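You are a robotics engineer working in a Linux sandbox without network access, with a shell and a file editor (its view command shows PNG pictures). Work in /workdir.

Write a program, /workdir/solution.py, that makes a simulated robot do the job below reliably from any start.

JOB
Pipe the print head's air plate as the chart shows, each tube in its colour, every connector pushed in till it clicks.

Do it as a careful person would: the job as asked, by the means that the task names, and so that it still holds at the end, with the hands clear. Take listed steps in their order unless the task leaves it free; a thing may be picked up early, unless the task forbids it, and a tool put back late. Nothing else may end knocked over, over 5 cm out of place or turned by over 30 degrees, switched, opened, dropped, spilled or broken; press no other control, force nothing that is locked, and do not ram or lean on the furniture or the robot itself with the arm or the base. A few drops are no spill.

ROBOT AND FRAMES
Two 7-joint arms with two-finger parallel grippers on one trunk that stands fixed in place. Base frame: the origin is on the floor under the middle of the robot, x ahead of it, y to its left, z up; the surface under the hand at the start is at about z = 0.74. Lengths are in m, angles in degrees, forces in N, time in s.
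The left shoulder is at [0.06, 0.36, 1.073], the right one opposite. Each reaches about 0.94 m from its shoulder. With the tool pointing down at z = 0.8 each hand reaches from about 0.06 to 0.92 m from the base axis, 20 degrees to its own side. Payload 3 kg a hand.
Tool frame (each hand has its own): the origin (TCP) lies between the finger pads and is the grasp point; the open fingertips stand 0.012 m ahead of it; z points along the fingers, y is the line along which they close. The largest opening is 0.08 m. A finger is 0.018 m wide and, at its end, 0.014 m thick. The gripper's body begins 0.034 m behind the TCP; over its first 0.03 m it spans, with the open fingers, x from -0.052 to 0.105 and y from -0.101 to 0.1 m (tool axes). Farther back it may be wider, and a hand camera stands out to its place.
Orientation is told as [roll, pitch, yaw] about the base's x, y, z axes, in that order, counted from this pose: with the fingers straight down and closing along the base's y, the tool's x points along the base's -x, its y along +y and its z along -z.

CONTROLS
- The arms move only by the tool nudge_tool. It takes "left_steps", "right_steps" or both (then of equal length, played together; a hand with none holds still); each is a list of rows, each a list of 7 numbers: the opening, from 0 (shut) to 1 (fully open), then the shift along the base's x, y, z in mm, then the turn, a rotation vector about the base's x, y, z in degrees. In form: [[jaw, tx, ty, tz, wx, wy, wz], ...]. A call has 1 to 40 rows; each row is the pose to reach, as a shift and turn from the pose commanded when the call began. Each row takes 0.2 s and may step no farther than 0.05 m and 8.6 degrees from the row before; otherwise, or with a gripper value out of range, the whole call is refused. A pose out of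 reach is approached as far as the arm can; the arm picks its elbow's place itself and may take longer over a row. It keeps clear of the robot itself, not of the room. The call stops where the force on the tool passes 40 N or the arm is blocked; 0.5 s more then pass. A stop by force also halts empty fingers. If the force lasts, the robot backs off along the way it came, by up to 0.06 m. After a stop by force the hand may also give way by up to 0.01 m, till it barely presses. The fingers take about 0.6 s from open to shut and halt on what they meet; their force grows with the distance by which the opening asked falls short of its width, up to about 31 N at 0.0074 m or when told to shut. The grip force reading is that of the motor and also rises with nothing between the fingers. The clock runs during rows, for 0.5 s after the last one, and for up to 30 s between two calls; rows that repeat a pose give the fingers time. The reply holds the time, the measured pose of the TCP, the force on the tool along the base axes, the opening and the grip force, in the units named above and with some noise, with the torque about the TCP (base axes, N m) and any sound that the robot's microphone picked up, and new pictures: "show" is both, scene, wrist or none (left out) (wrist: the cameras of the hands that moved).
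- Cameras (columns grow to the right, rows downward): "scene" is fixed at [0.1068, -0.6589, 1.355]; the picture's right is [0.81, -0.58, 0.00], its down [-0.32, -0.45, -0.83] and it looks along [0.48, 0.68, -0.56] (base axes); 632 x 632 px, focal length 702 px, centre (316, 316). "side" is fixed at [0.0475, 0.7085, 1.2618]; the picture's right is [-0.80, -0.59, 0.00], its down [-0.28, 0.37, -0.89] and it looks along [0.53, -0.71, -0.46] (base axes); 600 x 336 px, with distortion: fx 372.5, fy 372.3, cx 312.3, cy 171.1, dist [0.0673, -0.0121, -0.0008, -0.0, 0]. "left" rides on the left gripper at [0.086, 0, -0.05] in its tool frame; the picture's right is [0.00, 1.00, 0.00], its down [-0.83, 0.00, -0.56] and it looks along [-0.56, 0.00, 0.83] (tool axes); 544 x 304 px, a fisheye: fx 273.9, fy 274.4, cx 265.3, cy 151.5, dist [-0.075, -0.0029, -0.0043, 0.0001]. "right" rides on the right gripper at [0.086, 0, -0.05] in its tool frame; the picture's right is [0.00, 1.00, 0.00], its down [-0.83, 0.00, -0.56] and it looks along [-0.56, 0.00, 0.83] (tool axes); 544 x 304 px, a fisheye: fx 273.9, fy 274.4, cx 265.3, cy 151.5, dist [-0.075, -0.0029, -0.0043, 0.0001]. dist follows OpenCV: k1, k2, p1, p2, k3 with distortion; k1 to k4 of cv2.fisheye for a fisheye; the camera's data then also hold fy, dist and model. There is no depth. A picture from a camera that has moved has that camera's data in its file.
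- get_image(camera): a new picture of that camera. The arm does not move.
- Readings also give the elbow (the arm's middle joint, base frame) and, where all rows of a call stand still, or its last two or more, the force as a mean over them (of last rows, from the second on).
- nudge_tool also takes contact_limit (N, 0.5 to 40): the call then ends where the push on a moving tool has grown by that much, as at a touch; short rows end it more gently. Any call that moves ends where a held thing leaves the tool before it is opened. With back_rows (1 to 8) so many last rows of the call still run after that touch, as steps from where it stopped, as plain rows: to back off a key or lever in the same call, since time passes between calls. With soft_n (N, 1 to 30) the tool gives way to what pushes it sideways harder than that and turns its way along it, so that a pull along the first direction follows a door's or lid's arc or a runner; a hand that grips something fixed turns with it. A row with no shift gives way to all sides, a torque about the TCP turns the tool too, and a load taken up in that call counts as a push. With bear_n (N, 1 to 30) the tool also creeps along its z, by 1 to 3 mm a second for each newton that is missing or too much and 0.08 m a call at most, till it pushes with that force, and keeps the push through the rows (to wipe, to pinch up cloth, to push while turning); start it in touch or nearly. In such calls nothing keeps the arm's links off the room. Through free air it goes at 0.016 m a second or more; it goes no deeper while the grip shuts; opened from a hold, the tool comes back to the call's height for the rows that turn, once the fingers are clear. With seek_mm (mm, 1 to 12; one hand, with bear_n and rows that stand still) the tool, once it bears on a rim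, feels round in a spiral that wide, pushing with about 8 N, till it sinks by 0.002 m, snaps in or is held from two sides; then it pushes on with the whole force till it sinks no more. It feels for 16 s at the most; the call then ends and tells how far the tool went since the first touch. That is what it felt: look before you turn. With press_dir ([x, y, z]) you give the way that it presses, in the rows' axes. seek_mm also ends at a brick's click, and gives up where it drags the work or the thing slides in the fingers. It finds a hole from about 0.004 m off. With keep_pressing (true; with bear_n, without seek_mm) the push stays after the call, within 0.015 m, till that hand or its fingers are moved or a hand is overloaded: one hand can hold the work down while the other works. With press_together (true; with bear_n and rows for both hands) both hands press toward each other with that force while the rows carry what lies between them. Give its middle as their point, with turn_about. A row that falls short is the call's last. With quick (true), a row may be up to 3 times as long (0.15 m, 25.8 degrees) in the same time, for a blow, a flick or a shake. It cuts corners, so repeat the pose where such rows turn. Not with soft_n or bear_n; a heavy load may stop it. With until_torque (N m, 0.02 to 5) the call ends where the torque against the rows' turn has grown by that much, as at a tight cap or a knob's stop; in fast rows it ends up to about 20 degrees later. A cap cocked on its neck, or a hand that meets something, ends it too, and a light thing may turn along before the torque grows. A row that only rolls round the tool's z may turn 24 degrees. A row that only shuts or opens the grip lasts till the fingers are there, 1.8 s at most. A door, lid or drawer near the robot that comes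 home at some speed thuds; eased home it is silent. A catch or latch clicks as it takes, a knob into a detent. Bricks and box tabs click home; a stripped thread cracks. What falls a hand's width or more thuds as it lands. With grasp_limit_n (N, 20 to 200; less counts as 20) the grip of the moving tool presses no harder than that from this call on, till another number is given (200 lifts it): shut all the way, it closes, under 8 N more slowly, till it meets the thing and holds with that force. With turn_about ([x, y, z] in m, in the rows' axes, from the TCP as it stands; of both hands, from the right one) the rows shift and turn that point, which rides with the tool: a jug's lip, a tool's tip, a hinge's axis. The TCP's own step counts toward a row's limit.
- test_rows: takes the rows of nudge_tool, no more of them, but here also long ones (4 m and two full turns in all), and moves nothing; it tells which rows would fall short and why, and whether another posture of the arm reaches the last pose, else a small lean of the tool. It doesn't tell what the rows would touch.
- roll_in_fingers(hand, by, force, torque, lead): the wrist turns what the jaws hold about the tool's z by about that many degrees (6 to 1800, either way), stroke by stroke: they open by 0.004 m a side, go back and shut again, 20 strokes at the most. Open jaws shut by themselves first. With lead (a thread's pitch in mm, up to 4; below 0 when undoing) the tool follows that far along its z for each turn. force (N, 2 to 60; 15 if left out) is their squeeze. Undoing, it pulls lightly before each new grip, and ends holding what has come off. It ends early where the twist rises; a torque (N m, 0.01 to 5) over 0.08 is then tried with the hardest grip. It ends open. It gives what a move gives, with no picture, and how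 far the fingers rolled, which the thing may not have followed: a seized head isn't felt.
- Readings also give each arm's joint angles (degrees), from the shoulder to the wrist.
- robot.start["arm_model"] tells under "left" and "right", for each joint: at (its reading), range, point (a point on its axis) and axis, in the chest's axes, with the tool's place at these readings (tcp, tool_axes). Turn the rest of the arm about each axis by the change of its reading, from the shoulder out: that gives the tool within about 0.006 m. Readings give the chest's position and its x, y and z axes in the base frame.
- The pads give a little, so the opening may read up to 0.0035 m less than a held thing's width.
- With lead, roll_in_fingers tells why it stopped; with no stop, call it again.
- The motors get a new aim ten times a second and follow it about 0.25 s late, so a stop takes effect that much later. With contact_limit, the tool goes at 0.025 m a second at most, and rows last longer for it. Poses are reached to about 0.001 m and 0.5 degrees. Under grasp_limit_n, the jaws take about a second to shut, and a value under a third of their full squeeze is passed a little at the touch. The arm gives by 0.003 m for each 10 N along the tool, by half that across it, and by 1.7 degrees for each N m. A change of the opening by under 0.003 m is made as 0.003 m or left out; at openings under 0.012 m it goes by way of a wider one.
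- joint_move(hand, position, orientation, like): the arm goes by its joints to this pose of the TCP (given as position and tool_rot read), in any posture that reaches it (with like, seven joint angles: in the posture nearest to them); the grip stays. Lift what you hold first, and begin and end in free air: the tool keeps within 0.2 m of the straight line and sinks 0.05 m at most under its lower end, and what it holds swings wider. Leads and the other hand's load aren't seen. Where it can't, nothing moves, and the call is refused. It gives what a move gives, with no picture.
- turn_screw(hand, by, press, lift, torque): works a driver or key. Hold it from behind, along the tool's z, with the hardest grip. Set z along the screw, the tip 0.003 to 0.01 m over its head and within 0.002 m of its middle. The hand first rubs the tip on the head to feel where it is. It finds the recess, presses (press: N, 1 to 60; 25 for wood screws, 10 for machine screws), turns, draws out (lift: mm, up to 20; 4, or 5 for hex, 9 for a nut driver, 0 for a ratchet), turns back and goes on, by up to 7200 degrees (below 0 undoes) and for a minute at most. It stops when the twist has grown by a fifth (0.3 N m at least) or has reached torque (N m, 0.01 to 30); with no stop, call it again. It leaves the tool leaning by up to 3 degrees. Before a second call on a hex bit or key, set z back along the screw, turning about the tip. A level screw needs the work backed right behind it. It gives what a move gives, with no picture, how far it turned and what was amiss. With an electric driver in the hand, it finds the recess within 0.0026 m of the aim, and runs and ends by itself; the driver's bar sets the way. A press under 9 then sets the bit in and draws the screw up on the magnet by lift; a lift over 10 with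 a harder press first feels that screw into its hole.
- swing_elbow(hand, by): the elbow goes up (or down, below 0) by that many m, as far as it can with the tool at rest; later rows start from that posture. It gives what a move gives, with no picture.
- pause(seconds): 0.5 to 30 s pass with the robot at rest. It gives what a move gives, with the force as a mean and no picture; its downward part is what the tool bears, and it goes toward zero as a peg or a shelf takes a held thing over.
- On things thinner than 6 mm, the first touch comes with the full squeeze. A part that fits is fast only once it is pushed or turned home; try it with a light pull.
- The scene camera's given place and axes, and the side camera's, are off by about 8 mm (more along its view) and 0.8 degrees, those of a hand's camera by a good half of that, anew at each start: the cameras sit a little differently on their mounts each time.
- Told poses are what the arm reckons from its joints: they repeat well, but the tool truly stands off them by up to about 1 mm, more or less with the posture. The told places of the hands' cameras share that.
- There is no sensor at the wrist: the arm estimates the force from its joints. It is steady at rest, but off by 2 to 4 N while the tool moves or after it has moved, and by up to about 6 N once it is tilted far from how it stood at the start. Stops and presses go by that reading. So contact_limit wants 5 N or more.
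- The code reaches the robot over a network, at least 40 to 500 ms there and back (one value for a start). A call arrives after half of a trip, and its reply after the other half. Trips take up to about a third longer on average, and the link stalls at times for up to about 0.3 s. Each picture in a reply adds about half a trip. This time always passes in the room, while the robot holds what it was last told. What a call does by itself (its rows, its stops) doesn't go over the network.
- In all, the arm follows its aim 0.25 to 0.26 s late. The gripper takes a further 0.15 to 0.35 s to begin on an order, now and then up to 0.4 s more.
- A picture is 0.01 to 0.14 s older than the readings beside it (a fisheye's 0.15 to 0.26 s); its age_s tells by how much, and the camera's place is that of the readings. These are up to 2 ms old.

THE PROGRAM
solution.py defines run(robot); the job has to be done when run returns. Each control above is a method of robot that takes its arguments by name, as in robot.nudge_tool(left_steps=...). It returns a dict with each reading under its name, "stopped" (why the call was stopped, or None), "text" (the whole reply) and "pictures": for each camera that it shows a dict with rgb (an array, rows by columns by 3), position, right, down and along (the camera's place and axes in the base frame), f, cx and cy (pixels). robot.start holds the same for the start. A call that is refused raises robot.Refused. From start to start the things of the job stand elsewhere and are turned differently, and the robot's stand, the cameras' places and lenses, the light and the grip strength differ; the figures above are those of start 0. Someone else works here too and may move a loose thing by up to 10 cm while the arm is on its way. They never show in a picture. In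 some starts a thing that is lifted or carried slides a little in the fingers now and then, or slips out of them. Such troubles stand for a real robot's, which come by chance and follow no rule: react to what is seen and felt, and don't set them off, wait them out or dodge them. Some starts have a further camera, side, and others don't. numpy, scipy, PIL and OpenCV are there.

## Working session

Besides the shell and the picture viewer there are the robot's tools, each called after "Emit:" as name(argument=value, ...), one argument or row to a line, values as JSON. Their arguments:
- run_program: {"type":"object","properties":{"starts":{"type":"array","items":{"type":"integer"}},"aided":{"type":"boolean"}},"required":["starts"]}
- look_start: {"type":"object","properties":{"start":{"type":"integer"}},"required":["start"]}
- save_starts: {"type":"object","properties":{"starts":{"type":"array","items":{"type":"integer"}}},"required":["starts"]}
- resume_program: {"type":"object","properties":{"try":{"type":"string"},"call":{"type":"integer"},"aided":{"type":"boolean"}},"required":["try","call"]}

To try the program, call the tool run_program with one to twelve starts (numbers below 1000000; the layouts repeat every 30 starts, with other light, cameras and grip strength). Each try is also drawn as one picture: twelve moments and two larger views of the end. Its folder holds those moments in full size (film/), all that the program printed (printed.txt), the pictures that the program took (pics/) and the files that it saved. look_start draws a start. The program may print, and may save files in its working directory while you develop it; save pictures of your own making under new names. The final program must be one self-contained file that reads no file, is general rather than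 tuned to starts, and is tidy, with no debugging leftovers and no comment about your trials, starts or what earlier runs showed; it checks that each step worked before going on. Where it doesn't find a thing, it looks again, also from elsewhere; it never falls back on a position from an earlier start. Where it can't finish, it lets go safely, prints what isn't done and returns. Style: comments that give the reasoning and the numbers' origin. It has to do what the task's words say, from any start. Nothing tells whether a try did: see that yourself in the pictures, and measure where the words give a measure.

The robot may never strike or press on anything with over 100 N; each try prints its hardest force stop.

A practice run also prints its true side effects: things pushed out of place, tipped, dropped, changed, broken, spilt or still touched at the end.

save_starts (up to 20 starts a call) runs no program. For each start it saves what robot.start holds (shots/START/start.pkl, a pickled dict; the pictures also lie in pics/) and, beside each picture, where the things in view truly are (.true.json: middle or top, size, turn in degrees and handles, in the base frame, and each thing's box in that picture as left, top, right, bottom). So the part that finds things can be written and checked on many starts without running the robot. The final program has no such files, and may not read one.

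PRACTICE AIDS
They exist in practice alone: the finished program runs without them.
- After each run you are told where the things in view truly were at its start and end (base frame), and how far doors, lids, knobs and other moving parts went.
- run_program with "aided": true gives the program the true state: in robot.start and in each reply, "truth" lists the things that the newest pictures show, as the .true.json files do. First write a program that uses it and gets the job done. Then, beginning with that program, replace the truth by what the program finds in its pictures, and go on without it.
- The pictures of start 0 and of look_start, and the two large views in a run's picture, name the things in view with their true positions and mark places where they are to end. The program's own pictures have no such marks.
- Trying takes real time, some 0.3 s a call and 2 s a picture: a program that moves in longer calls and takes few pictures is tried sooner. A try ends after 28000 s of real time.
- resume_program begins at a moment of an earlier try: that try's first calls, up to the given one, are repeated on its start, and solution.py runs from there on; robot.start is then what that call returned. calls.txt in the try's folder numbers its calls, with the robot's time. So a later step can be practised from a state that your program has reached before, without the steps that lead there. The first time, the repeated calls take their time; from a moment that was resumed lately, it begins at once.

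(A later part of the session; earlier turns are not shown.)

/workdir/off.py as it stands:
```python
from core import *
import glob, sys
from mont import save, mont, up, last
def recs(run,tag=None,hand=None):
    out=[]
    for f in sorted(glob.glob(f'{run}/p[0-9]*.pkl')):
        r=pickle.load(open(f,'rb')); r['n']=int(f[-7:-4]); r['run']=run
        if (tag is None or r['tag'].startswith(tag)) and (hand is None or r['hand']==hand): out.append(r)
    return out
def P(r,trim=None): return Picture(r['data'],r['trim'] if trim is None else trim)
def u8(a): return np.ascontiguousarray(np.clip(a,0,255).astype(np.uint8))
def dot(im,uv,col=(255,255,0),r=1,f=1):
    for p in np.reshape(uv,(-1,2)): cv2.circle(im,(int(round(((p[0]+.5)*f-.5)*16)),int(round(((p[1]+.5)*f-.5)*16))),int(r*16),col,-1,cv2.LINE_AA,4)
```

```bash
cd /workdir && cat src/f_steps.py
```

```text
# ---------------------------------------------------------------- the job

# The chart, from left to right, so that the right hand always comes from the side that has no
# tubes yet. The far port is first: at the second one the tube then leads away from the hand.
CHART = [
    ("black", "AIR", "P"),
    ("green", "SQUEEGEE DOWN", "1A"), ("orange", "SQUEEGEE UP", "1B"),
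    ("green", "FLOOD DOWN", "2A"), ("orange", "FLOOD UP", "2B"),
    ("orange", "LIFT DOWN", "3B"), ("green", "LIFT UP", "3A"),
]
# The bearing on which the right hand stands off each port. It keeps the camera between the
# collars, the fingers off the neighbouring connector and, at the cylinders, the hand off the chart.
APPROACH = {name: -120 for name in PORTS} | {
    "AIR": -65, "P": -65, "1A": -65, "1B": -105, "2A": -65, "2B": -95, "3A": -85, "3B": -95}

SLANT = 38          # between the fingers and a held connector: room for the tube above, the plate below
# The TCP stands this far above a held barrel's middle and off its axis. The fingers reach 15 mm
# below the TCP, the barrel 13 mm below its middle, so the barrel meets the collar first.
GRIP_HEIGHT, GRIP_DEPTH = 0.007, 0.004
# Where a hand pinches a tube, from a barrel's middle: at least, at best and at most. The left hand's
# short end then hangs clear of the plate, and far enough below for the right hand to take it.
HOLD = {"left": (0.113, 0.118, 0.133), "right": (0.043, 0.048, 0.078)}
SPAN = TUBE_LENGTH + 2 * CONNECTOR_HALF     # from one barrel's middle to the other
SEAT = 0.01         # how deep a stem goes in
SAG = 0.037         # the length that a tube takes up in bending from level to hanging
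CLEAR = 1.03        # a height over the arches of the fitted tubes, which rise to 0.98
HEADING = 25        # the way a tube runs in the left hand: about that of the arches
# The left hand then leans to the left of that, round the tube, out of the right hand's way.
OFFERING = turn(level(HEADING) * -42) @ tool_axes(0, 0, HEADING + 180)
LEAN_AWAY = turn(level(HEADING) * -10)
HANDOVER = np.array([0.5, -0.02, 1.36])     # both hands reach it, and a tube hangs clear of the arches
PARK = {"left": ([0.46, 0.36, 1.12], tool_axes(0, 0, -90)), "right": ([0.46, -0.2, 1.12], tool_axes(0, -10, 90))}
POSTURE = {"left": [0, -28, 0, 139, 0, 69, -90], "right": [18, -24, 0, 137, 11, 64, -76]}
SIDE = {"left": 1, "right": -1}


def slanted(bearing, slant):
    """A hand that stands off its TCP on a bearing, leaning so many degrees, the camera below."""
    return tool_axes(0, -slant, bearing + 180)


def upright_grip(slant):
    """A connector as it ought to lie in the tool's frame."""
    axes = slanted(0, slant)
    return Connector([-GRIP_DEPTH, 0, -GRIP_HEIGHT] @ axes, -UP @ axes)


def vantage(target, axes, back=0.0):
    """The TCP from which the camera sees a hanging connector from 25 degrees above, against the
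    table, and the fingers stay 6 cm short of it."""
    sight = unit(axes @ SIGHT * [1, 1, 0]) * 0.91 - UP * 0.42
    return target - sight * (0.175 + back) - axes @ LENS


class Piper:
    """The left hand holds a tube so that both connectors hang down; the right hand takes one after
    the other out of the air, upright as they have to go in, and plugs it."""

    def __init__(self, robot):
        self.rig = Rig(robot)
        self.plate = None
        self.seated = {}        # the ports that have clicked, and where each was found

    def holds(self, hand):
        """Shut fingers read 0.0027 on a tube and 0.012 on a barrel."""
        return self.rig.jaw[hand] == 0 and self.rig.opening(hand) > 0.0012

    def holds_barrel(self):
        return self.holds("right") and 0.011 < self.rig.opening("right") < 0.0135

    def park(self, hand):
        rig = self.rig
        if rig.place(hand)[2] < CLEAR:
            rig.go(hand, [*rig.place(hand)[:2], CLEAR + 0.03], stride=0.025)
        rig.go(hand, *PARK[hand])
        rig.settle(hand, POSTURE[hand])

    # ------------------------------------------------------------ looking

    def survey(self):
        """Finds the plate and trims both hand cameras on it."""
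        rig, down = self.rig, tool_axes(0, 30, 0)
        dbg.tag = "cal"  #DBG
        self.park("left")
        for spot in ((0.53, -0.08), (0.53, 0.05), (0.53, -0.22), (0.65, -0.08)):
            rig.go("right", view_of([*spot, COLLAR_TOP], 0.37, down), down, hold=2)
            pictures = {"right": [rig.look("right")], "left": []}
            plate = spot_plate(pictures["right"][0])
            if plate is None:
                continue
            # Each view: the spot on the plate, its distance, and the hand's pitch and yaw.
            for hand, views in (
                    ("right", ((-0.02, -0.07, 0.21, 25, -50), (-0.03, 0.08, 0.21, 25, 10),
                               (-0.02, 0.03, 0.23, -5, 55), (-0.03, -0.08, 0.21, 20, 115))),
                    ("left", ((-0.03, 0.08, 0.23, 15, 50), (-0.03, 0.06, 0.22, 20, -10), (-0.02, 0.05, 0.23, 0, -70)))):
                for x, y, distance, pitch, yaw in views:
                    axes = tool_axes(0, pitch, yaw)
                    rig.go(hand, view_of(plate.at(x, y), distance, axes), axes, hold=2)
                    pictures[hand].append(rig.look(hand))
                rig.go(hand, [0.44, SHOULDER[hand][1], 1.12], PARK[hand][1])
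            self.plate = calibrate(rig, plate, pictures)
            if self.plate is not None:
                pickle.dump((self.plate.middle, self.plate.yaw, rig.trim), open("cal.pkl", "wb"))  #DBG
                self.park("left")
                self.park("right")
                return
        raise Trouble("the plate was not found")

    def locate(self, hand, colour, guess, axes):
        """A hanging connector near guess, from two pictures of a hand so turned."""
        rig = self.rig
        rig.jaw[hand] = 0.8
        dbg.tag = "hang"  #DBG
        for back, reach in ((0.0, 0.04), (0.05, 0.08), (0.0, 0.04)):
            pictures = []
            for side in (0.055, -0.055):
                rig.go(hand, vantage(guess.middle, axes, back) + axes[:, 1] * side, axes, hold=2)
                pictures.append(rig.look(hand))
            spotted, score = spot_connector(pictures, colour, guess, reach)
            fitted, share = fit_connector(pictures, colour, spotted)
            dbg.say("  locate", dbg.n, "off", (fitted.middle - guess.middle) * 1000, "tilt", np.degrees(fitted.axis[:2]), round(score, 2), round(share, 2), dbg.near(fitted.middle))  #DBG
            if score > 0.35 and share > 0.5:
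                if back == 0:
                    return fitted
                guess = Connector(fitted.middle, guess.axis)
        raise Trouble(f"no {colour} connector hangs where it should")

    def in_hand(self, colour, held, picture=None):
        """The connector in the right hand, in the tool's frame, measured anew; or None."""
        place, axes = self.rig.place("right"), self.rig.axes("right")
        seen = measure_held(picture or self.rig.look("right"), colour,
                            Connector(place + axes @ held.middle, axes @ held.axis), axes[:, 1])
        return seen and Connector((seen.middle - place) @ axes * [1, 0, 1], held.axis)

    # ------------------------------------------------------------ fetching a tube

    def pinch(self, hand, colour):
        """Lifts a tube of the colour off that hand's side of the table. Gives how far from a
        barrel's middle it is held, or None if none lies there."""
        rig, side, failed = self.rig, SIDE[hand], []
        middle = np.r_[self.plate.at(0, 0.32 * side)[:2], TABLE]
        neutral = tool_axes(0, 0, -50 * side)       # from here the short way round is never past the wrist's stop
        for _ in range(6):
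            axes = tool_axes(0, 25, -90 * side)
            rig.jaw[hand] = 1.0
            dbg.tag = "table"  #DBG
            rig.go(hand, view_of(middle - [0, 0.04 * side, 0], 0.4, axes), axes, hold=2)
            table = TableMap(rig.look(hand), middle, (0.36, 0.24))
            choice = best_pinch(table, self.plate, hand, colour, HOLD[hand], failed)
            if choice is None:
                return None
            point, yaw, course, from_end = choice
            axes = tool_axes(0, 0, yaw)
            rig.jaw[hand] = PINCH_OPENING / 0.08
            rig.go(hand, [*point[:2], CLEAR + 0.05], neutral)
            rig.go(hand, axes=axes)
            rig.go(hand, [*point[:2], TABLE + 0.12], axes)
            rig.go(hand, [*point[:2], TABLE + 0.06], axes, stride=0.012, hold=2)
            dbg.tag = "over"  #DBG
            # The tube may have been moved since the first picture.
            offset = tube_offset(rig.look(hand), colour, course, axes[:, 1])
            if offset is not None:
                point = point + offset
                rig.go(hand, [*point[:2], TABLE + 0.018], axes, stride=0.005, contact_limit=10)
                # The fingertips, 0.012 ahead of the TCP, have to touch the table to get round a 4 mm tube.
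                rig.go(hand, [*point[:2], TABLE + 0.009], axes, stride=0.001, contact_limit=6)
                rig.set_jaw(hand, 0)
                dbg.state(rig, "  pinched")  #DBG
                if self.holds(hand) and rig.opening(hand) < 0.0045:
                    rig.go(hand, [*point[:2], 1.15], axes, stride=0.025)
                    rig.go(hand, axes=neutral)
                    if self.holds(hand):
                        return from_end
                rig.set_jaw(hand, PINCH_OPENING)
            failed.append(point)
            rig.go(hand, [*point[:2], CLEAR + 0.05], stride=0.025)
            rig.go(hand, axes=neutral)
        raise Trouble(f"the {colour} tube could not be picked up")

    def hand_over(self, colour, from_end):
        """The right hand holds a tube near one end; the left one takes it near the other."""
        rig, bearing = self.rig, 105
        rig.go("right", [*rig.place("right")[:2], HANDOVER[2] - 0.03], stride=0.025)
        rig.go("right", HANDOVER, slanted(-90, 20), stride=0.025)
        hanging = Connector(HANDOVER + [0, -0.03, from_end + 0.016 - SPAN], -UP)
        # Level and with the camera on top, so that the tube lies in the fingers as after a pinch.
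        axes = slanted(bearing, 90) @ turn([0, 0, 180])
        rig.go("left", vantage(hanging.middle, axes, 0.06), tool_axes(0, 0, -30))
        rig.go("left", vantage(hanging.middle, axes, 0.03), axes)
        hanging = self.locate("left", colour, hanging, axes)
        point = hanging.middle + UP * HOLD["left"][1] - axes[:, 2] * 0.002
        rig.jaw["left"] = 0.5
        rig.go("left", point - axes[:, 2] * 0.06, axes)
        rig.go("left", point, axes, stride=0.015, hold=2)
        dbg.tag = "tube"; rig.look("left"); dbg.scene(rig, "hand")  #DBG
        rig.set_jaw("left", 0)
        dbg.state(rig, "  handed")  #DBG
        if not self.holds("left"):
            raise Trouble("the left hand missed the tube")
        # The other end is let go well ahead of the left hand, or it would fall across it.
        rig.go("right", point + level(-85) * 0.13 + UP * 0.13, slanted(-90, 35), stride=0.025)
        rig.go("right", point + level(-85) * 0.15 + UP * 0.02, stride=0.025)
        dbg.scene(rig, "letgo")  #DBG
        rig.set_jaw("right", 0.06)
        rig.go("right", rig.place("right") + [0, -0.07, 0.05])
        rig.go("left", point + [0, 0.08, 0.08], tool_axes(0, 0, -70), stride=0.025)
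        dbg.scene(rig, "turned")  #DBG
        self.park("right")
        return HOLD["left"][1]

    def fetch(self, colour):
        """Gets a tube into the left hand. Gives how far from a barrel's middle it is held."""
        from_end = self.pinch("left", colour)
        if from_end is not None:
            return from_end
        self.park("left")
        from_end = self.pinch("right", colour)
        if from_end is not None:
            return self.hand_over(colour, from_end)
        raise Trouble(f"no {colour} tube was found")

    # ------------------------------------------------------------ plugging

    def take(self, colour, guess, bearing, clearance, rise, tipping):
        """The right hand takes a connector that hangs from the left one. Gives it as it hung and as
        it lies in the tool's frame; the tube, bearing on the hand, tips it by tipping degrees."""
        rig = self.rig
        for _ in range(4):
            hanging = self.locate("right", colour, guess, slanted(bearing, 25))
            guess = Connector(hanging.middle, guess.axis)
            # The box on the gripper's back, 34 mm wide, would push the tube away. The hand comes rolled
            # and off centre, so that the tube passes beside the box; shutting lines the barrel up.
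            aside = level(bearing + 90)
            way = -np.sign((rig.place("left") - hanging.middle) @ aside)
            axes = turn_from(-UP, hanging.axis) @ turn(level(bearing) * -15 * way) @ slanted(bearing, SLANT)
            place = hanging.along(-GRIP_HEIGHT - rise) + level(bearing) * GRIP_DEPTH + aside * clearance * way
            rig.jaw["right"] = 0.6
            rig.go("right", place + level(bearing) * 0.05, axes)
            rig.go("right", place, axes, stride=0.01, hold=3)
            if np.linalg.norm(rig.place("right") - place) > 0.003:
                # The robot keeps its wrists 0.22 m apart.
                rig.go("right", place + level(bearing) * 0.05, stride=0.015)
                rig.go("left", axes=LEAN_AWAY @ rig.axes("left"), swing=3)
                continue
            rig.set_jaw("right", 0)
            dbg.tag = "held"  #DBG
            held = self.holds_barrel() and self.in_hand(colour, upright_grip(SLANT + tipping))
            dbg.held(rig, held)  #DBG
            if held and abs(held.middle @ held.axis - GRIP_HEIGHT) < 0.004:
                return hanging, held
            rise += GRIP_HEIGHT - held.middle @ held.axis if held else 0
            rig.set_jaw("right", 0.048)
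            rig.go("right", place + level(bearing) * 0.05, stride=0.015)
        raise Trouble("the connector was missed")

    def push(self, depth):
        """Pushes straight down by depth, with up to 28 N. The arm gives 3 mm for each 10 N, so the aim
        lies that much deeper, and is taken back afterwards."""
        rig = self.rig
        aim = rig.place("right") - UP * (depth + 0.009)
        if rig.go("right", aim, stride=0.001, contact_limit=28, hold=2):
            rig.go("right", 2 * rig.place("right") - aim, stride=0.003, contact_limit=40)

    def press_home(self, held, port, axes):
        """Pushes on a connector whose stem is in the port, till it clicks."""
        rig = self.rig
        self.push((self.stem(held) - port)[2] + SEAT)
        dbg.held(rig, held, port)  #DBG
        if "snap" not in rig.heard:
            # The barrel slides in the fingers. The port holds the stem, so they can let go of it
            # and bear on its shoulder, with the corners that lie 15 mm below the TCP.
            rig.set_jaw("right", 0.018)
            rig.go("right", port + UP * (2 * BARREL_HALF + 0.022), axes, stride=0.004, hold=2, contact_limit=10)
            rig.set_jaw("right", 0.009)
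            self.push(0.008)
            dbg.tag = "shoulder"; rig.look("right"); dbg.state(rig, "  shoulder " + rig.heard)  #DBG
            if "snap" not in rig.heard:
                raise Trouble("a connector does not click")

    def stem(self, held):
        """Where the tip of the right hand's connector is."""
        return self.rig.place("right") + self.rig.axes("right") @ held.along(CONNECTOR_HALF)

    def plug(self, name, colour, held, escort=None):
        """Plugs the held connector into a port. The left hand keeps the offset escort from the stem."""
        rig, bearing, port = self.rig, APPROACH[name], self.plate.port(name)
        axes, aim = slanted(bearing, angle_between(held.axis, UP)), np.zeros(3)

        def stem_to(tip, **options):
            goals = {"right": (tip - axes @ held.along(CONNECTOR_HALF), axes)}
            if escort is not None:
                goals["left"] = tip + escort, OFFERING
            rig.move(goals, **options)

        # The second end stays on a leash of 0.33 m, so it goes no higher than it has to.
        stem_to(port + UP * (0.2 if escort is not None else 0.13), stride=0.025)
        # The arm's errors change with its posture, so the port is measured again in this one.
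        dbg.tag = "port"  #DBG
        rays = []
        for side in (0.035, -0.035):
            stem_to(port + UP * 0.08 + level(bearing + 90) * side, stride=0.02, hold=2)
            picture = rig.look("right")
            held = self.in_hand(colour, held, picture) or held
            collar = find_collar(picture, port, 0.006)
            if collar is not None:
                rays.append((picture.eye, unit(collar - picture.eye)))
        dbg.say("  port", name, len(rays), (meeting_point(rays, port) - port) * 1000)  #DBG
        port = meeting_point(rays, port)
        stem_to(port + UP * 0.06, stride=0.02)
        for attempt in range(5):
            if not self.holds_barrel():
                raise Trouble("the connector slipped out")
            stem_to(port + aim + UP * 0.018, stride=0.01)
            stem_to(port + aim + UP * 0.002, stride=0.004, contact_limit=8, hold=2)
            rig.heard = ""
            dbg.held(rig, held, port)  #DBG
            if escort is not None:
                rig.go("left", port - UP * 0.005 + escort)
            rig.go("right", hold=4, bear_n=22, seek_mm=4, press_dir=[0, 0, -1])
            dbg.held(rig, held, port)  #DBG
            tip = self.stem(held) - port
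            if "snap" in rig.heard:
                break
            dbg.tag = "stuck"; rig.look("right")  #DBG
            if tip[2] > -0.0025:
                aim = level(bearing) * 0.003 * (-1) ** (attempt + 1)
            elif np.linalg.norm(tip[:2]) > 0.0035:
                # A stem that has slid off the collar stands 9.5 mm from its middle, on the side where it was off.
                aim = aim - unit(tip * [1, 1, 0]) * 0.003
            else:
                self.press_home(held, port, axes)
                break
            rig.go("right", rig.place("right") + UP * 0.035, stride=0.003, hold=2, contact_limit=30)
            dbg.tag = "held"  #DBG
            held = self.in_hand(colour, held) or held
        else:
            raise Trouble(f"the stem did not find {name}")
        self.seated[name] = port
        self.withdraw(bearing)

    def withdraw(self, bearing):
        """The right hand lets go of a connector at a port and leaves on a bearing."""
        rig = self.rig
        rig.set_jaw("right", 0.022)
        rig.go("right", rig.place("right") + level(bearing) * 0.04 + UP * 0.02, stride=0.005, contact_limit=10)
        rig.go("right", rig.place("right") + [0, -0.03, 0.06], slanted(-85, 25), stride=0.02)

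    def lay_aside(self, first, second):
        """Leans a finished arch to the left with the gripper's body. At the next cylinder port the
        hand comes down on that arch, and an upright one may then buckle to the right, over the work."""
        rig, far, near = self.rig, self.plate.port(first), self.plate.port(second)
        bearing = min(bearing_of(far - near) - 90, -60)
        # At that height the fingertips pass 25 mm over the fitted connectors.
        middle, axes = (far + near) / 2 + UP * 0.075, slanted(bearing, 0)
        rig.go("right", middle + level(bearing) * 0.11 + UP * 0.02, axes, stride=0.025)
        dbg.tag = "arch"; rig.look("right")  #DBG
        rig.go("right", middle - level(bearing) * 0.04, stride=0.015)
        dbg.scene(rig, "comb")  #DBG
        rig.go("right", middle + level(bearing) * 0.09, stride=0.025)

    def pipe(self, colour, first, second):
        rig = self.rig
        from_end = self.fetch(colour)
        # The first end is offered beside the plate, high enough for the right hand to pass over the arches.
        below = Connector([0.48, min(self.plate.middle[1] + 0.27, 0.25), CLEAR], [-0.04, 0, -1])
        station = below.middle - level(HEADING) * 0.035 + UP * (SPAN - from_end - SAG)
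        rig.go("left", [*rig.place("left")[:2], station[2]], PARK["left"][1], stride=0.025)
        rig.move({"left": (station, OFFERING), "right": (below.middle + [0.07, -0.22, 0.06], slanted(-60, 25))}, stride=0.025)
        rig.wait(1.5)       # the swing dies down in about 2 s
        hanging, held = self.take(colour, below, -60, 0.007, -0.001, -1)
        drop = rig.place("left")[2] - hanging.middle[2]
        # The left arm reaches from 0.5 to 0.87 m so turned; beyond that the tube has to slant.
        port = self.plate.port(first)
        distance = np.linalg.norm((port - SHOULDER["left"])[:2])
        inwards = level(135) * max(distance - np.clip(distance, 0.5, 0.87), -0.06)
        # It goes along on the left, clear of the right wrist, with some slack in the tube.
        self.plug(first, colour, held, level(65) * 0.05 + inwards + UP * (drop - 0.005))
        # The second end is offered to the right of the last arch. It hangs 48 mm out and 14 degrees aslant.
        outwards = level(HEADING + 180)
        place = port + outwards * 0.03 + inwards + UP * (drop + 0.001)
        guess = Connector(place + outwards * 0.047 - UP * (SPAN - drop - 0.052), outwards * 0.25 - UP)
        rig.go("right", guess.middle + level(-80) * 0.12 + UP * 0.03, slanted(-80, 25))
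        rig.go("left", place, OFFERING, stride=0.015)
        rig.wait(1.5)
        hanging, held = self.take(colour, guess, -80, 0.002, 0.002, 3)
        rig.set_jaw("left", 0.02)
        rig.go("left", place - rig.axes("left")[:, 2] * 0.03, stride=0.02)
        rig.go("left", place + level(115) * 0.13 + UP * 0.1, turn(level(HEADING) * 25) @ OFFERING)
        self.park("left")
        self.plug(second, colour, held)
        if colour != "black":
            self.lay_aside(first, second)
        self.park("right")
        dbg.tag = "done"; rig.look("right")  #DBG


def run(robot):
    piper = Piper(robot)
    try:
        piper.survey()
        for colour, first, second in CHART:
            dbg.state(piper.rig, f"== {first}")  #DBG
            piper.pipe(colour, first, second)
    except Trouble as trouble:
        print("not done:", trouble)
        dbg.say("TROUBLE", trouble); dbg.state(piper.rig, "")  #DBG
    dbg.scene(piper.rig, "end")  #DBG
```

```bash
cd /workdir && cat src/c_plate.py src/d_table.py
```

```text
# ---------------------------------------------------------------- the plate

TABLE = 0.74
COLLAR_TOP = TABLE + 0.056
# The ports' blue collars, (x, y) from the middle of the plate, as measured on it.
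PORTS = {
    "AIR": (-0.0755, 0.1143), "P": (-0.0733, 0.0434),
    "1A": (-0.049, -0.0258), "1B": (-0.086, -0.0258),
    "2A": (-0.049, -0.0878), "2B": (-0.086, -0.0878),
    "3A": (-0.049, -0.1498), "3B": (-0.086, -0.1498),
    "SQUEEGEE DOWN": (0.078, 0.1588), "SQUEEGEE UP": (0.078, 0.0948),
    "FLOOD DOWN": (0.078, 0.0368), "FLOOD UP": (0.078, -0.0272),
    "LIFT DOWN": (0.078, -0.0852), "LIFT UP": (0.078, -0.1492),
}


class Plate:
    """Where the plate lies: its middle at the collars' height, and its turn in degrees."""

    def __init__(self, middle, yaw):
        self.middle, self.yaw = np.array(middle, float), yaw

    def at(self, x, y, z=0.0):
        return self.middle + turn(UP * self.yaw) @ [x, y, z]

    def port(self, name):
        return self.at(*PORTS[name])


def blueness(picture, points):
    colours = picture.sample(points)
    return np.maximum(colours[..., 2] - colours[..., 0], 0) / picture.rgb.mean()


def disc(inner, outer, step, size):
    """A soft-edged ring on a square of pixels, as weights that sum to one."""
    offsets = np.arange(-size, size + 1) * step
    radius = np.hypot(offsets[:, None], offsets[None, :])
    ring = np.clip((outer - radius) / step + 0.5, 0, 1) * np.clip((radius - inner) / step + 0.5, 0, 1)
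    return (ring / ring.sum()).astype(np.float32)


def spot_plate(picture):
    """The plate roughly, from one picture: the place where its pattern of collars fits best."""
    step, margin = 0.001, 220
    grid = level_grid([0.56, -0.07, COLLAR_TOP], (0.36, 0.46), step)
    collar = disc(0.004, 0.007, step, 11) - disc(0.008, 0.011, step, 11)
    # Clipped, so that one very blue thing does not outweigh several collars.
    fit = np.clip(cv2.filter2D(blueness(picture, grid), -1, collar), 0, 0.2) * picture.shows(grid) / 0.2
    fit = np.pad(cv2.dilate(fit, np.ones((3, 3))), margin)
    rows, columns = grid.shape[:2]
    best_count, best = 8, None
    for yaw in range(-20, 21):
        offsets = np.round(np.array(list(PORTS.values())) @ turn(UP * yaw)[:2, :2].T / step).astype(int) + margin
        count = sum(fit[i:i + rows, j:j + columns] for i, j in offsets)
        count = cv2.blur(count, (3, 3))
        if count.max() > best_count:
            best_count, best = count.max(), Plate(grid[np.unravel_index(count.argmax(), count.shape)], yaw)
    return best


def find_collar(picture, guess, reach):
    """The centre of the collar's top near guess, on the level of guess, or None. The top is a
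    blue ring from 4 to 7 mm radius round a grey middle. Only its inner edge is matched, since
    the outer one melts into whatever lies behind it."""
    step, size = 0.00025, 23
    sight = picture.eye - guess
    pixel = np.linalg.norm(sight) / picture.focal[0]
    if not picture.shows(guess, margin=10) or unit(sight)[2] < 0.6:
        return None
    grid = level_grid(guess, reach + size * step, step)
    blue = blueness(picture, grid)
    mask = (disc(-1, 0.0056, step, size) > 0).astype(np.float32)
    ring = cv2.GaussianBlur(disc(0.0037, 0.0075, step, 2 * size), (0, 0), 1.2 * pixel / step)[size:-size, size:-size]
    ring = ring / ring.max()
    match = np.nan_to_num(cv2.matchTemplate(blue, ring, cv2.TM_CCOEFF_NORMED, mask=mask), posinf=0, neginf=0)
    centred = (ring - ring[mask > 0].mean()) * mask
    match[cv2.matchTemplate(blue, centred, cv2.TM_CCORR) < 0.15 * (centred ** 2).sum()] = 0
    i, j = np.unravel_index(match.argmax(), match.shape)
    around = match[max(i - 1, 0):i + 2, max(j - 1, 0):j + 2]
    if match[i, j] < 0.8 or around.shape != (3, 3) or not around.all():
        return None
    peak = [(a - c) / (2 * (a - 2 * b + c)) for a, b, c in (around[:, 1], around[1])]
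    return grid[i + size, j + size] + np.r_[peak, 0] * step


def calibrate(rig, plate, pictures):
    """Fits the plate's pose and both cameras' trims to the collars in all pictures. The hands are
    turned differently in each, which tells an error of a camera's mount from one of the plate."""
    hands = list(pictures)
    prior = np.array([0.005] * 3 + [0.01] * 3)     # about how far a camera is off
    state = np.r_[plate.middle, plate.yaw, np.concatenate([rig.trim[hand] for hand in hands])]

    def apply(state):
        for k, hand in enumerate(hands):
            rig.trim[hand] = state[4 + 6 * k:10 + 6 * k].copy()
            for picture in pictures[hand]:
                picture.set_trim(rig.trim[hand])
        return Plate(state[:3], state[3])

    def misfit(state):
        fitted = apply(state)
        errors = [picture.project(fitted.port(name)) - pixel for picture, name, pixel in seen]
        return np.concatenate(errors + [0.3 * rig.trim[hand] / prior for hand in hands])

    for reach in (0.016, 0.005, 0.003):
        plate, seen = apply(state), []
        for picture in sum(pictures.values(), []):
            for name in PORTS:
                centre = find_collar(picture, plate.port(name), reach)
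                if centre is not None:
                    seen.append((picture, name, picture.project(centre)))
        if len(seen) < 5 * sum(map(len, pictures.values())):
            return None
        result = least_squares(misfit, state, loss="soft_l1", f_scale=0.5, x_scale="jac")
        state = result.x
    dbg.say("calibrated", len(seen), np.median(np.abs(result.fun)).round(2), state[:4].round(4), *[(rig.trim[hand] * 1000).round(1) for hand in hands])  #DBG
    return apply(state) if np.median(np.abs(result.fun)) < 0.6 else None



def meeting_point(rays, guess):
    """The point nearest to the rays, each (origin, direction), leaning to guess where they leave it open."""
    weight, total = 0.05 * np.eye(3), 0.05 * guess
    for origin, direction in rays:
        off_ray = np.eye(3) - np.outer(direction, direction)
        weight, total = weight + off_ray, total + off_ray @ origin
    return np.linalg.solve(weight, total)

# ---------------------------------------------------------------- tubes on the table

# A connector, along its axis from the middle of its coloured barrel: a metal stem ahead, a metal
# taper behind, and from there the tube.
BARREL_HALF, BARREL_RADIUS = 0.013, 0.0065
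CONNECTOR_HALF, STEM_RADIUS = 0.023, 0.0025
TUBE_RADIUS, TUBE_LENGTH = 0.002, 0.33
CELL = 0.001        # of the table's map


def likeness(rgb, colour, brightness):
    """How much each pixel has a tube's colour, from 0 to 1. Ratios make it independent of the
    light; the table's tan has a red excess of about 0.2, the orange tubes' one of 0.55."""
    red, green, blue = rgb[..., 0], rgb[..., 1], rgb[..., 2]
    if colour == "green":
        value = (green - np.maximum(red, blue)) / (green + 0.1 * brightness) / 0.35
    elif colour == "orange":
        value = ((red - np.maximum(green, blue)) / (red + 0.1 * brightness) - 0.25) / 0.25
    else:
        value = (1.0 - rgb.max(axis=-1) / brightness) / 0.55 - 2 * np.abs(green - red) / brightness
    return np.clip(value, 0, 1).astype(np.float32)


class TableMap:
    """What one picture shows of the table round a place, as seen from straight above."""

    def __init__(self, picture, middle, half):
        grid = level_grid([middle[0], middle[1], TABLE + 0.004], half, CELL)
        self.corner, self.seen = grid[0, 0], picture.shows(grid)
        rgb = picture.sample(grid)
        # The table is what most of the picture's warm pixels have in common.
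        warm = self.seen & (rgb[..., 0] > 1.25 * rgb[..., 2])
        top = np.median(rgb[warm if warm.any() else self.seen], axis=0)
        self.like = {colour: likeness(rgb, colour, top.mean()) * self.seen for colour in ("black", "green", "orange")}
        ratio = np.log((cv2.GaussianBlur(rgb, (0, 0), 1.5) + 2) / (top + 2))
        # A shadow dims all three colours alike and by less than half.
        self.foreign = (np.ptp(ratio, axis=-1) > 0.2) | (ratio.mean(axis=-1) < -0.6)
        self.bulk = cv2.morphologyEx(self.foreign.astype(np.uint8), cv2.MORPH_OPEN, np.ones((21, 21))) & self.seen

    def read(self, image, points):
        cells = (np.asarray(points)[..., :2] - self.corner[:2]) / CELL
        return ndimage.map_coordinates(image, np.moveaxis(cells, -1, 0), order=1, output=np.float32)

    def ridge(self, colour):
        """Bright on thin lines of the colour, dark on areas of it."""
        like = self.like[colour]
        return like - cv2.morphologyEx(like, cv2.MORPH_OPEN, np.ones((9, 9)))

    def barrels(self, colour):
        """(middle, axis) of each patch of the colour that has a barrel's size."""
        core = cv2.morphologyEx((self.like[colour] > 0.6).astype(np.uint8), cv2.MORPH_OPEN,
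                                (disc(-1, 3.6, 1, 4) > 0.01).astype(np.uint8))
        labels, count = ndimage.label(core)
        for label in range(1, count + 1):
            cells = np.argwhere(labels == label)
            spread, axes = np.linalg.eigh(np.cov(cells.T))
            width, length = np.sqrt(12 * spread) * CELL
            if 0.008 < width < 0.019 and 0.018 < length < 0.036:
                yield self.corner + np.r_[cells.mean(axis=0) * CELL, 0], np.r_[axes[:, 1], 0]

    def trace(self, colour, start, direction, length):
        """Follows a tube in steps of 5 mm, keeping the forty best ways, so that it gets across
        places where another tube lies on it. Gives the points and how clearly each is seen."""
        ridge = self.ridge(colour)
        paths, headings, scores = start[None, None], np.radians([bearing_of(direction)]), np.zeros(1)
        bends = np.radians([-26, -16, -8, -3, 0, 3, 8, 16, 26])
        for _ in range(round(length / 0.005)):
            heading = (headings[:, None] + bends).ravel()
            parent = np.repeat(np.arange(len(paths)), len(bends))
            ahead = paths[parent, -1] + 0.005 * np.stack([np.cos(heading), np.sin(heading), 0 * heading], axis=-1)
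            score = scores[parent] + self.read(ridge, ahead) - 1.5 * np.tile(bends, len(paths)) ** 2
            order = np.argsort(-score)
            alike = np.round(np.c_[ahead[order, :2] / 0.001, heading[order] / 0.1])
            keep = order[np.sort(np.unique(alike, axis=0, return_index=True)[1])[:40]]
            paths = np.concatenate([paths[parent[keep]], ahead[keep, None]], axis=1)
            headings, scores = heading[keep], score[keep]
        return paths[0], self.read(ridge, paths[0])

    def tubes(self, colour):
        """For each connector of the colour, the course of its tube, from the end of its taper."""
        for middle, axis in self.barrels(colour):
            starts = [(middle + way * CONNECTOR_HALF, way) for way in (axis, -axis)]
            clarity = [self.trace(colour, *start, 0.04)[1][1:].mean() for start in starts]
            if max(clarity) > 0.3:
                yield self.trace(colour, *starts[np.argmax(clarity)], TUBE_LENGTH - 0.02)


def box(x_range, y_range, step):
    """Points that fill a level rectangle."""
    x, y = (np.arange(low, high + step / 2, step) for low, high in (x_range, y_range))
    return np.stack(np.broadcast_arrays(x[:, None], y[None, :], 0.0), axis=-1).reshape(-1, 3)


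SHOULDER = {"left": np.array([0.06, 0.36, 1.073]), "right": np.array([0.06, -0.36, 1.073])}
PINCH_OPENING = 0.013
# What a hand that points down covers, in its tool's x and y: the open fingers, and its body with
# the camera, which come down to 5 cm over the table.
FINGER_AREA = np.r_[box((-0.011, 0.011), (0.006, 0.022), 0.002), box((-0.011, 0.011), (-0.022, -0.006), 0.002)]
BODY_AREA = np.r_[box((-0.03, 0.03), (-0.105, 0.105), 0.005), box((-0.055, 0.12), (-0.025, 0.025), 0.005)]


def best_pinch(table, plate, hand, colour, from_end, failed):
    """Where best to pinch a tube of the colour, the camera on the side of the longer part. from_end
    is the least, the best and the most distance from a barrel's middle; failed are points that did
    not work. Gives the point, the hand's yaw, the tube's course round the point and that distance."""
    best_cost, best = np.inf, None
    others = np.max([like for name, like in table.like.items() if name != colour], axis=0)
    near_others, foreign = cv2.dilate(others, np.ones((9, 9))), table.foreign.astype(np.uint8)
    first, wanted, last = (round((distance - CONNECTOR_HALF) / 0.005) for distance in from_end)
    for path, clarity in table.tubes(colour):
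        # A gap in the tube that has another colour is a tube lying on top, which would be dragged.
        # A tube that itself lies on another is best taken first.
        covered = np.sum((clarity < 0.3) & (table.read(others, path) > 0.5))
        layer = 1 if covered else -1 if table.read(near_others, path).max() > 0.7 else 0
        for index in range(first, last + 1):
            point = path[index]
            if clarity[:index + 3].mean() < 0.25 or clarity[index - 1:index + 2].min() < 0.2:
                continue
            forward = bearing_of(path[index - 2] - path[index + 2])
            for skew in (0, -12, 12, -24, 24):
                # The wrist turns 164 degrees either way from the middle of its range.
                middle = bearing_of(point - SHOULDER[hand]) + (-45 if hand == "left" else 45)
                yaw = (forward + skew - middle + 180) % 360 - 180 + middle
                axes = tool_axes(0, 0, yaw)
                fingers, body = point + FINGER_AREA @ axes.T, point + BODY_AREA @ axes.T
                # What is not table in front of the plate is the floor, which is no obstacle.
                blocked = table.read(table.bulk, body) * (body[:, 0] > plate.middle[0] - 0.15)
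                cost = (150 * table.read(foreign, fingers).mean() + 150 * blocked.mean()
                        + layer + 0.25 * abs(index - wanted) + 0.04 * abs(skew)
                        + 0.4 * max(abs(yaw - middle) - 140, 0)
                        + 100 * max(np.linalg.norm((point - SHOULDER[hand])[:2]) - 0.74, 0)
                        + sum(4 * (np.linalg.norm(point - other) < 0.015) for other in failed))
                if cost < best_cost:
                    best_cost, best = cost, (point, yaw, path[index - 4:index + 5], CONNECTOR_HALF + 0.005 * index)
    dbg.say("  best", hand, colour, best_cost, *(best or ())[:2], *(best or ())[3:])  #DBG
    return best


def tube_offset(picture, colour, course, across):
    """How far across its course a tube lies in a close picture, or None if it is not there."""
    table, shifts = TableMap(picture, course.mean(axis=0), 0.06), np.arange(-0.008, 0.0081, 0.0005)
    clarity = table.read(ndimage.gaussian_filter(table.ridge(colour), 1), course + shifts[:, None, None] * across)
    clarity = clarity.mean(axis=1)
    dbg.say("  over", shifts[clarity.argmax()] * 1000, clarity.max())  #DBG
    return shifts[clarity.argmax()] * across if clarity.max() > 0.45 else None
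```

```bash
cd /workdir && cat src/e_fit.py src/dbg.py exp.py lg.sh v4.py
```

```text
# ---------------------------------------------------------------- a connector in the air

class Connector:
    """The middle of a connector's barrel, and the way its stem points."""

    def __init__(self, middle, axis):
        self.middle, self.axis = np.asarray(middle, float), unit(axis)

    def along(self, distance):
        return self.middle + np.multiply.outer(distance, self.axis)

    def facing(self, picture):
        """The two directions square to the axis: across the picture, and towards the camera."""
        across = unit(np.cross(self.axis, picture.eye - self.middle))
        return across, np.cross(across, self.axis)

    def changed(self, change):
        return Connector(self.middle + change[:3], self.axis + change[3:])


def colour_map(picture, colour):
    """The likeness of each pixel. A black barrel has a quarter of the table's brightness, and the
    metal at its ends over a half."""
    brightness = np.percentile(picture.rgb.mean(axis=-1), 70)
    if colour == "black":
        return np.clip(np.log(brightness / (picture.rgb.max(axis=-1) + 1)) / np.log(5), 0, 1).astype(np.float32)
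    return likeness(picture.rgb, colour, brightness)


def spot_connector(pictures, colour, guess, reach):
    """The place within reach of guess where every picture has a barrel's patch of the colour,
    with other colours at its sides and ends. Gives the connector and its score, up to 1."""
    likes = [colour_map(picture, colour) for picture in pictures]
    for reach, step in ((reach, 0.003), (0.005, 0.001)):
        span = np.arange(-reach, reach + step / 2, step)
        places = guess.middle + np.stack(np.meshgrid(span, span, span), axis=-1).reshape(len(span) ** 2, -1, 3)
        scores = []
        for picture, like in zip(pictures, likes):
            across = guess.facing(picture)[0]

            def mean_at(alongs, acrosses):
                return np.mean([picture.sample(places + (a * guess.axis + b * across) / 1000, like)
                                for a in alongs for b in acrosses], axis=0)

            sides = np.maximum(mean_at((-7, 0, 7), (-10,)), mean_at((-7, 0, 7), (10,)))
            fit = mean_at((-10, -4, 4, 10), (-3, 3)) - (sides + mean_at((-16, 16), (-4, 0, 4))) / 2
            scores.append(fit * picture.shows(places))
        # Connectors that are already in their ports don't count.
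        score = (np.min(scores, axis=0) + np.mean(scores, axis=0)) / 2 * (places[..., 2] > COLLAR_TOP + 0.06)
        guess = Connector(places.reshape(-1, 3)[score.argmax()], guess.axis)
    return guess, score.max()


# The sides of a connector's outline: where along the axis, the radius there, and whether it has
# the tube's colour. Stem and tube lie far from the middle, so they tell the tilt best.
SIDES = np.array([(at, BARREL_RADIUS, 1) for at in np.linspace(-0.0105, 0.0105, 12)]
                 + [(at, STEM_RADIUS, 0) for at in np.linspace(0.017, 0.0205, 5)]
                 + [(at, TUBE_RADIUS, 1) for at in np.linspace(-0.026, -0.031, 6)])


def outline(connector, picture, reference):
    """Points on the outline as a picture sees it, the way out of the connector at each, and
    whether it has the tube's colour there. reference settles which rims are on the outline."""
    across, front = connector.facing(picture)
    parts = []
    for way in (-1, 1):
        parts.append((connector.along(SIDES[:, 0]) + way * SIDES[:, 1:2] * across, way * across, SIDES[:, 2]))
        # Of an end that faces the camera, the far rim is the outline; the metal hides its middle.
        far = way * reference.axis @ (picture.eye - reference.along(way * BARREL_HALF)) > 0
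        angles = np.radians([-60, -52, 52, 60] if far else [-45, -27, -9, 9, 27, 45])[:, None]
        rim = np.sin(angles) * across + np.cos(angles) * (-front if far else front)
        parts.append((connector.along(way * BARREL_HALF) + BARREL_RADIUS * rim, way * connector.axis, np.ones(len(rim))))
    points = np.concatenate([part[0] for part in parts])
    normals = np.concatenate([np.broadcast_to(part[1], part[0].shape) for part in parts])
    return points, normals, np.concatenate([part[2] for part in parts]) > 0


def find_edges(picture, like, points, normals, coloured, reach):
    """For each point, the pixel within reach along its normal where the colour changes most.
    Gives the pixels, the normals in the picture, and whether there is an edge of the right kind."""
    pixels = picture.project(points)
    outward = picture.project(points + normals * 1e-4) - pixels
    outward /= np.linalg.norm(outward, axis=1, keepdims=True)
    steps = np.arange(-reach - 2, reach + 2.01, 0.125)
    lines = (pixels[:, None] + outward[:, None] * steps[:, None]).astype(np.float32)
    colours, likes = (cv2.remap(image, lines[..., 0], lines[..., 1], cv2.INTER_CUBIC) for image in (picture.rgb, like))
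    change = np.linalg.norm(ndimage.gaussian_filter1d(colours, 5, axis=1, order=1), axis=-1)
    # Only true peaks count, so that the slope of a stronger edge nearby is not taken for one.
    change *= change == ndimage.maximum_filter1d(change, 5, axis=1)
    leaving = likes[:, :-32] - likes[:, 32:]
    strength = change[:, 16:-16] * np.where(coloured[:, None], np.clip(leaving - 0.1, 0, 0.3), 0.3)
    found = (strength.max(axis=1) > 0.05) & picture.shows(points)
    return pixels + outward * steps[16 + strength.argmax(axis=1), None], outward, found


def fit_connector(pictures, colour, start):
    """Fits the outline to its edges in the pictures. Gives the connector and the share of its
    outline that lies within a pixel of an edge."""
    likes = [colour_map(picture, colour) for picture in pictures]
    # Connectors hang much alike, and a black one's faint edges say less about its tilt than that.
    leeway = np.array([0.01] * 3 + [0.015 if colour == "black" else 0.04] * 3)
    connector, state = start, np.zeros(6)
    for reach in (6, 4, 3, 2, 1.5):
        edges = [find_edges(picture, like, *outline(connector, picture, connector), reach)
                 for picture, like in zip(pictures, likes)]

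        def misfit(state):
            moved = start.changed(leeway * state)
            errors = [np.sum((picture.project(outline(moved, picture, connector)[0]) - pixels) * outward, axis=1) * found
                      for picture, (pixels, outward, found) in zip(pictures, edges)]
            return np.concatenate(errors + [0.5 * state])

        result = least_squares(misfit, state, loss="soft_l1", f_scale=0.5)
        state = result.x
        connector = start.changed(leeway * state)
    return connector, np.mean(np.concatenate([found for _, _, found in edges]) & (np.abs(result.fun[:-6]) < 1))


def measure_held(picture, colour, guess, sideways):
    """A connector in the fingers, which keep it in the camera's plane; sideways is that plane's
    normal. The barrel's ends stand out against the metal: where they are gives its height, and
    how long it looks its distance. None if neither end is seen."""
    front = unit(np.cross(sideways, guess.axis))
    front *= np.sign(front @ (picture.eye - guess.middle))
    alongs = np.arange(-0.03, 0.03, 0.0001)
    line = guess.along(alongs) + front * BARREL_RADIUS
    strip = line[:, None] + np.linspace(-0.0012, 0.0012, 5)[:, None] * sideways
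    change = np.linalg.norm(ndimage.gaussian_filter1d(picture.sample(strip).mean(axis=1), 3, axis=0, order=1), axis=1)
    change *= (change == ndimage.maximum_filter1d(change, 5)) * picture.shows(line, margin=1)
    like = ndimage.gaussian_filter1d(picture.sample(strip, colour_map(picture, colour)).mean(axis=1), 3)
    rise, filled = np.roll(like, -9) - np.roll(like, 9), ndimage.uniform_filter1d(like, 100) > 0.45
    tops = change * np.clip(rise - 0.12, 0, 1) * np.roll(filled, -55) * (alongs < 0)
    bottoms = change * np.clip(-rise - 0.12, 0, 1) * np.roll(filled, 55) * (alongs > 0)
    # A length that is off by 1.3 mm stands for 5 mm in distance, which is all the fingers allow.
    length = alongs[None, :] - alongs[:, None]
    pairs = np.outer(tops, bottoms) * (np.abs(length - 2 * BARREL_HALF + 0.0004) < 0.0013)
    if pairs.max() > 0.25 * tops.max() * bottoms.max():
        top, bottom = np.unravel_index(pairs.argmax(), pairs.shape)
        rims = picture.eye + ((line[top] + line[bottom]) / 2 - picture.eye) * 0.0258 / length[top, bottom]
        return Connector(rims - front * BARREL_RADIUS, guess.axis)
    # The top may lie past the picture's edge, the bottom behind another tube.
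    for edges, way in ((tops, 1), (bottoms, -1)):
        if edges.max() > 0.25 * max(tops.max(), bottoms.max()):
            return Connector(guess.along(alongs[edges.argmax()] + way * BARREL_HALF), guess.axis)
    return None
import pickle, time, os
class dbg:
    n=0; t0=time.time(); truth=[]; tag=''; out=None
    def say(*a):
        s=' '.join(str(x.round(3 if np.abs(x).max()<1.5 else 1).tolist()).replace(', ',',') if isinstance(x,np.ndarray) else str(round(float(x),4)) if isinstance(x,(float,np.floating)) else str(x) for x in a)
        if os.path.basename(os.getcwd())=='workdir': print(s)
        else: open('log.txt','a').write(s+'\n')
    def reply(rig):
        r=rig.reply; dbg.n+=1
        if 'truth' in r and r['truth']: dbg.truth=r['truth']
        h=[l for l in r['text'].splitlines() if l.startswith('heard')]
        if r['stopped'] or h: dbg.say('   call',dbg.n,r['clock'],'STOP',str(r['stopped'])[11:80],h)
        for l in r['text'].splitlines():
            if 'out of reach' in l: dbg.say('   call',dbg.n,'SHORT',l[:5],l[l.find('('):][:110])
    def goal(rig,goals):
        for h,(p,R) in goals.items():
            e=0 if p is None else np.linalg.norm(rig.place(h)-p); a=0 if R is None else np.degrees(Rotation.from_matrix(R@rig.axes(h).T).magnitude())
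            if e>0.004 or a>2: dbg.say('   call',dbg.n,'OFF',h,round(e,4),round(a,1),np.round(rig.reply[h+'_joint angles']).astype(int))
    def picture(rig,hand,r,data):
        dbg.n+=1
        if r.get('truth'): dbg.truth=r['truth']
        pickle.dump(dict(data=data,trim=rig.trim[hand],hand=hand,tag=dbg.tag,truth=r.get('truth'),reply={k:v for k,v in rig.reply.items() if k not in('pictures','truth','arm_model')}),open(f'p{dbg.n:03d}.pkl','wb'))
    def state(rig,t):
        r=rig.reply
        dbg.say(t,'call',dbg.n,'t',r['clock'],'real',int(time.time()-dbg.t0),*[f"{h[0]} {rig.place(h).round(3).tolist()} {np.round(r[h+'_tool_rot']).astype(int).tolist()} op {rig.opening(h)} q {np.round(r[h+'_joint angles']).astype(int).tolist()}".replace(', ',',') for h in('left','right')])
    def scene(rig,name):
        r=rig.robot.get_image(camera='scene'); dbg.n+=1; cv2.imwrite(f's{dbg.n:03d}_{name}.png',r['pictures']['scene']['rgb'][...,::-1])
    def near(p):
        ts=[t for t in dbg.truth if 'connector' in t['name']]
        if not ts: return ''
        t=min(ts,key=lambda t:np.linalg.norm(np.array(t['centre'])-p)); d=np.array(t['centre'])-p
        return f"true {(d*1000).round(1).tolist()} tilt {t['tilt']}" if np.linalg.norm(d)<.03 else ''
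    def held(rig,held,port=None):
        p,R=rig.place('right'),rig.axes('right')
        if not held: return dbg.say('   held none',dbg.n,dbg.near(p),'op',rig.opening('right'))
        dbg.say('   held',dbg.n,np.array([held.middle@held.axis,held.middle@np.cross([0,1,0],held.axis)])*1e3+0.,*([] if port is None else ['tip',(p+R@held.along(CONNECTOR_HALF)-port)*1000,rig.heard[7:]]),dbg.near(p+R@held.middle),'op',rig.opening('right'))

    def leans(piper,t=''):
        r=piper.rig.robot.get_image(camera='scene'); dbg.n+=1; cv2.imwrite(f's{dbg.n:03d}_lean.png',r['pictures']['scene']['rgb'][...,::-1]); o=[]
        for x in r.get('truth') or []:
            if 'air tube' in x['name'] and .8<x['top_z'] :
                b=[]
                for col,f,s in CHART:
                    if col in x['name']:
                        a,c=piper.plate.port(f),piper.plate.port(s); u=unit(a-c); d=np.array(x['centre'])-(a+c)/2; b.append((np.linalg.norm(d[:2])+(0 if s in piper.seated else 1),s,d@np.cross(UP,u)))
                _,s,y=min(b); o.append(f"{s}:{y*1000:.0f}/{(x['top_z']-.832)*1000:.0f}")
        dbg.say('  LEAN',dbg.n,t,*sorted(o))
    def restore(robot,run,seated=(),jaw=(1,1)):
        p=Piper(robot); m,yaw,p.rig.trim=pickle.load(open(f'/workdir/runs/{run}/cal.pkl','rb')); p.plate=Plate(m,yaw); p.seated={s:p.plate.port(s) for s in seated}; p.rig.jaw=dict(zip(('left','right'),jaw))
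        pickle.dump((m,yaw,p.rig.trim),open('cal.pkl','wb')); return p
def run(robot):
    p=dbg.restore(robot,'023_start2',('P','1A'),(.25,.275)); rig=p.rig
    far,near=p.plate.port('SQUEEGEE DOWN'),p.plate.port('1A'); b=-60; mid=(far+near)/2+UP*.075; axes=slanted(b,0); d=level(b)
    dbg.leans(p,'before')
    for past,low,wait in ((.04,0,10),(.08,.045,1),(.08,.045,10)):
        rig.go('right',mid+d*.11+UP*.02,axes,stride=.025)
        rig.go('right',mid-d*past,stride=.015)
        rig.go('right',mid-d*past-UP*low,stride=.005,contact_limit=10)
        rig.wait(wait); dbg.leans(p,'pressed')
        rig.go('right',mid-d*past,stride=.015)
        rig.go('right',mid+d*.11+UP*.02,stride=.025); rig.wait(2); dbg.leans(p,f'after {past} {low} {wait}')
    p.park('right')
    for k in range(2): rig.wait(30); dbg.leans(p,'later')
    dbg.tag='done'; rig.look('right')
#!/bin/sh
# lg.sh run [from call] : the log, shortened
sed -e 's/ STOP row \([0-9]*\) (\(.\)[a-z]* hand): / STOP \2\1 /' -e 's/the force on the tool //' -e 's/it sank and bears again, or is held from two side/sank/' -e 's/changed by as much as was as*/contact/' -e 's/ real [0-9]*//' -e 's/ op [0-9.]* q \[[^]]*\]//g' -e 's/ true \[[^]]*\]//' -e 's/heard: //' -e 's/ tilt [0-9]* op/ op/' -e 's/ \[\]$//' -e 's/ op 0.01[12][0-9]*$//' -e 's/^  *//' -e 's/\(== [A-Z ]* call [0-9]* t [0-9.]*\).*/\1/' runs/$1/log.txt | grep -v "^pinched\|STOP l[0-9]* contact$\|^calibrated" | cut -c1-150 | tr '\n' '|' | sed 's/|==/\n==/g' | tail -n ${2:-9}; echo
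from off import *
# v4.py cols run:n,n ... ; hand pictures or scene pictures by number
ims=[]
for a in sys.argv[2:]:
    run,ns=a.split(':'); run=glob.glob(f'runs/*{run}')[0] if '_' in run else sorted(glob.glob(f'runs/*_start{run}'))[-1]
    for n in ns.split(','):
        f=glob.glob(f'{run}/s{int(n):03d}_*.png')
        if f: im=up(cv2.imread(f[0])[...,::-1],304/632*1.78)[int(os.environ.get('Y',110)):][:304].copy(); tag=f[0].split('_')[-1]
        else: r=pickle.load(open(f'{run}/p{int(n):03d}.pkl','rb')); im=u8(r['data']['rgb'])[::-1,::-1].copy(); tag=r['tag']
        cv2.putText(im,f"{run[5:]} {n} {tag}",(3,im.shape[0]-6),0,.45,(255,255,0),1); ims.append(im)
save('v/a.png',mont(ims,int(sys.argv[1])))
```

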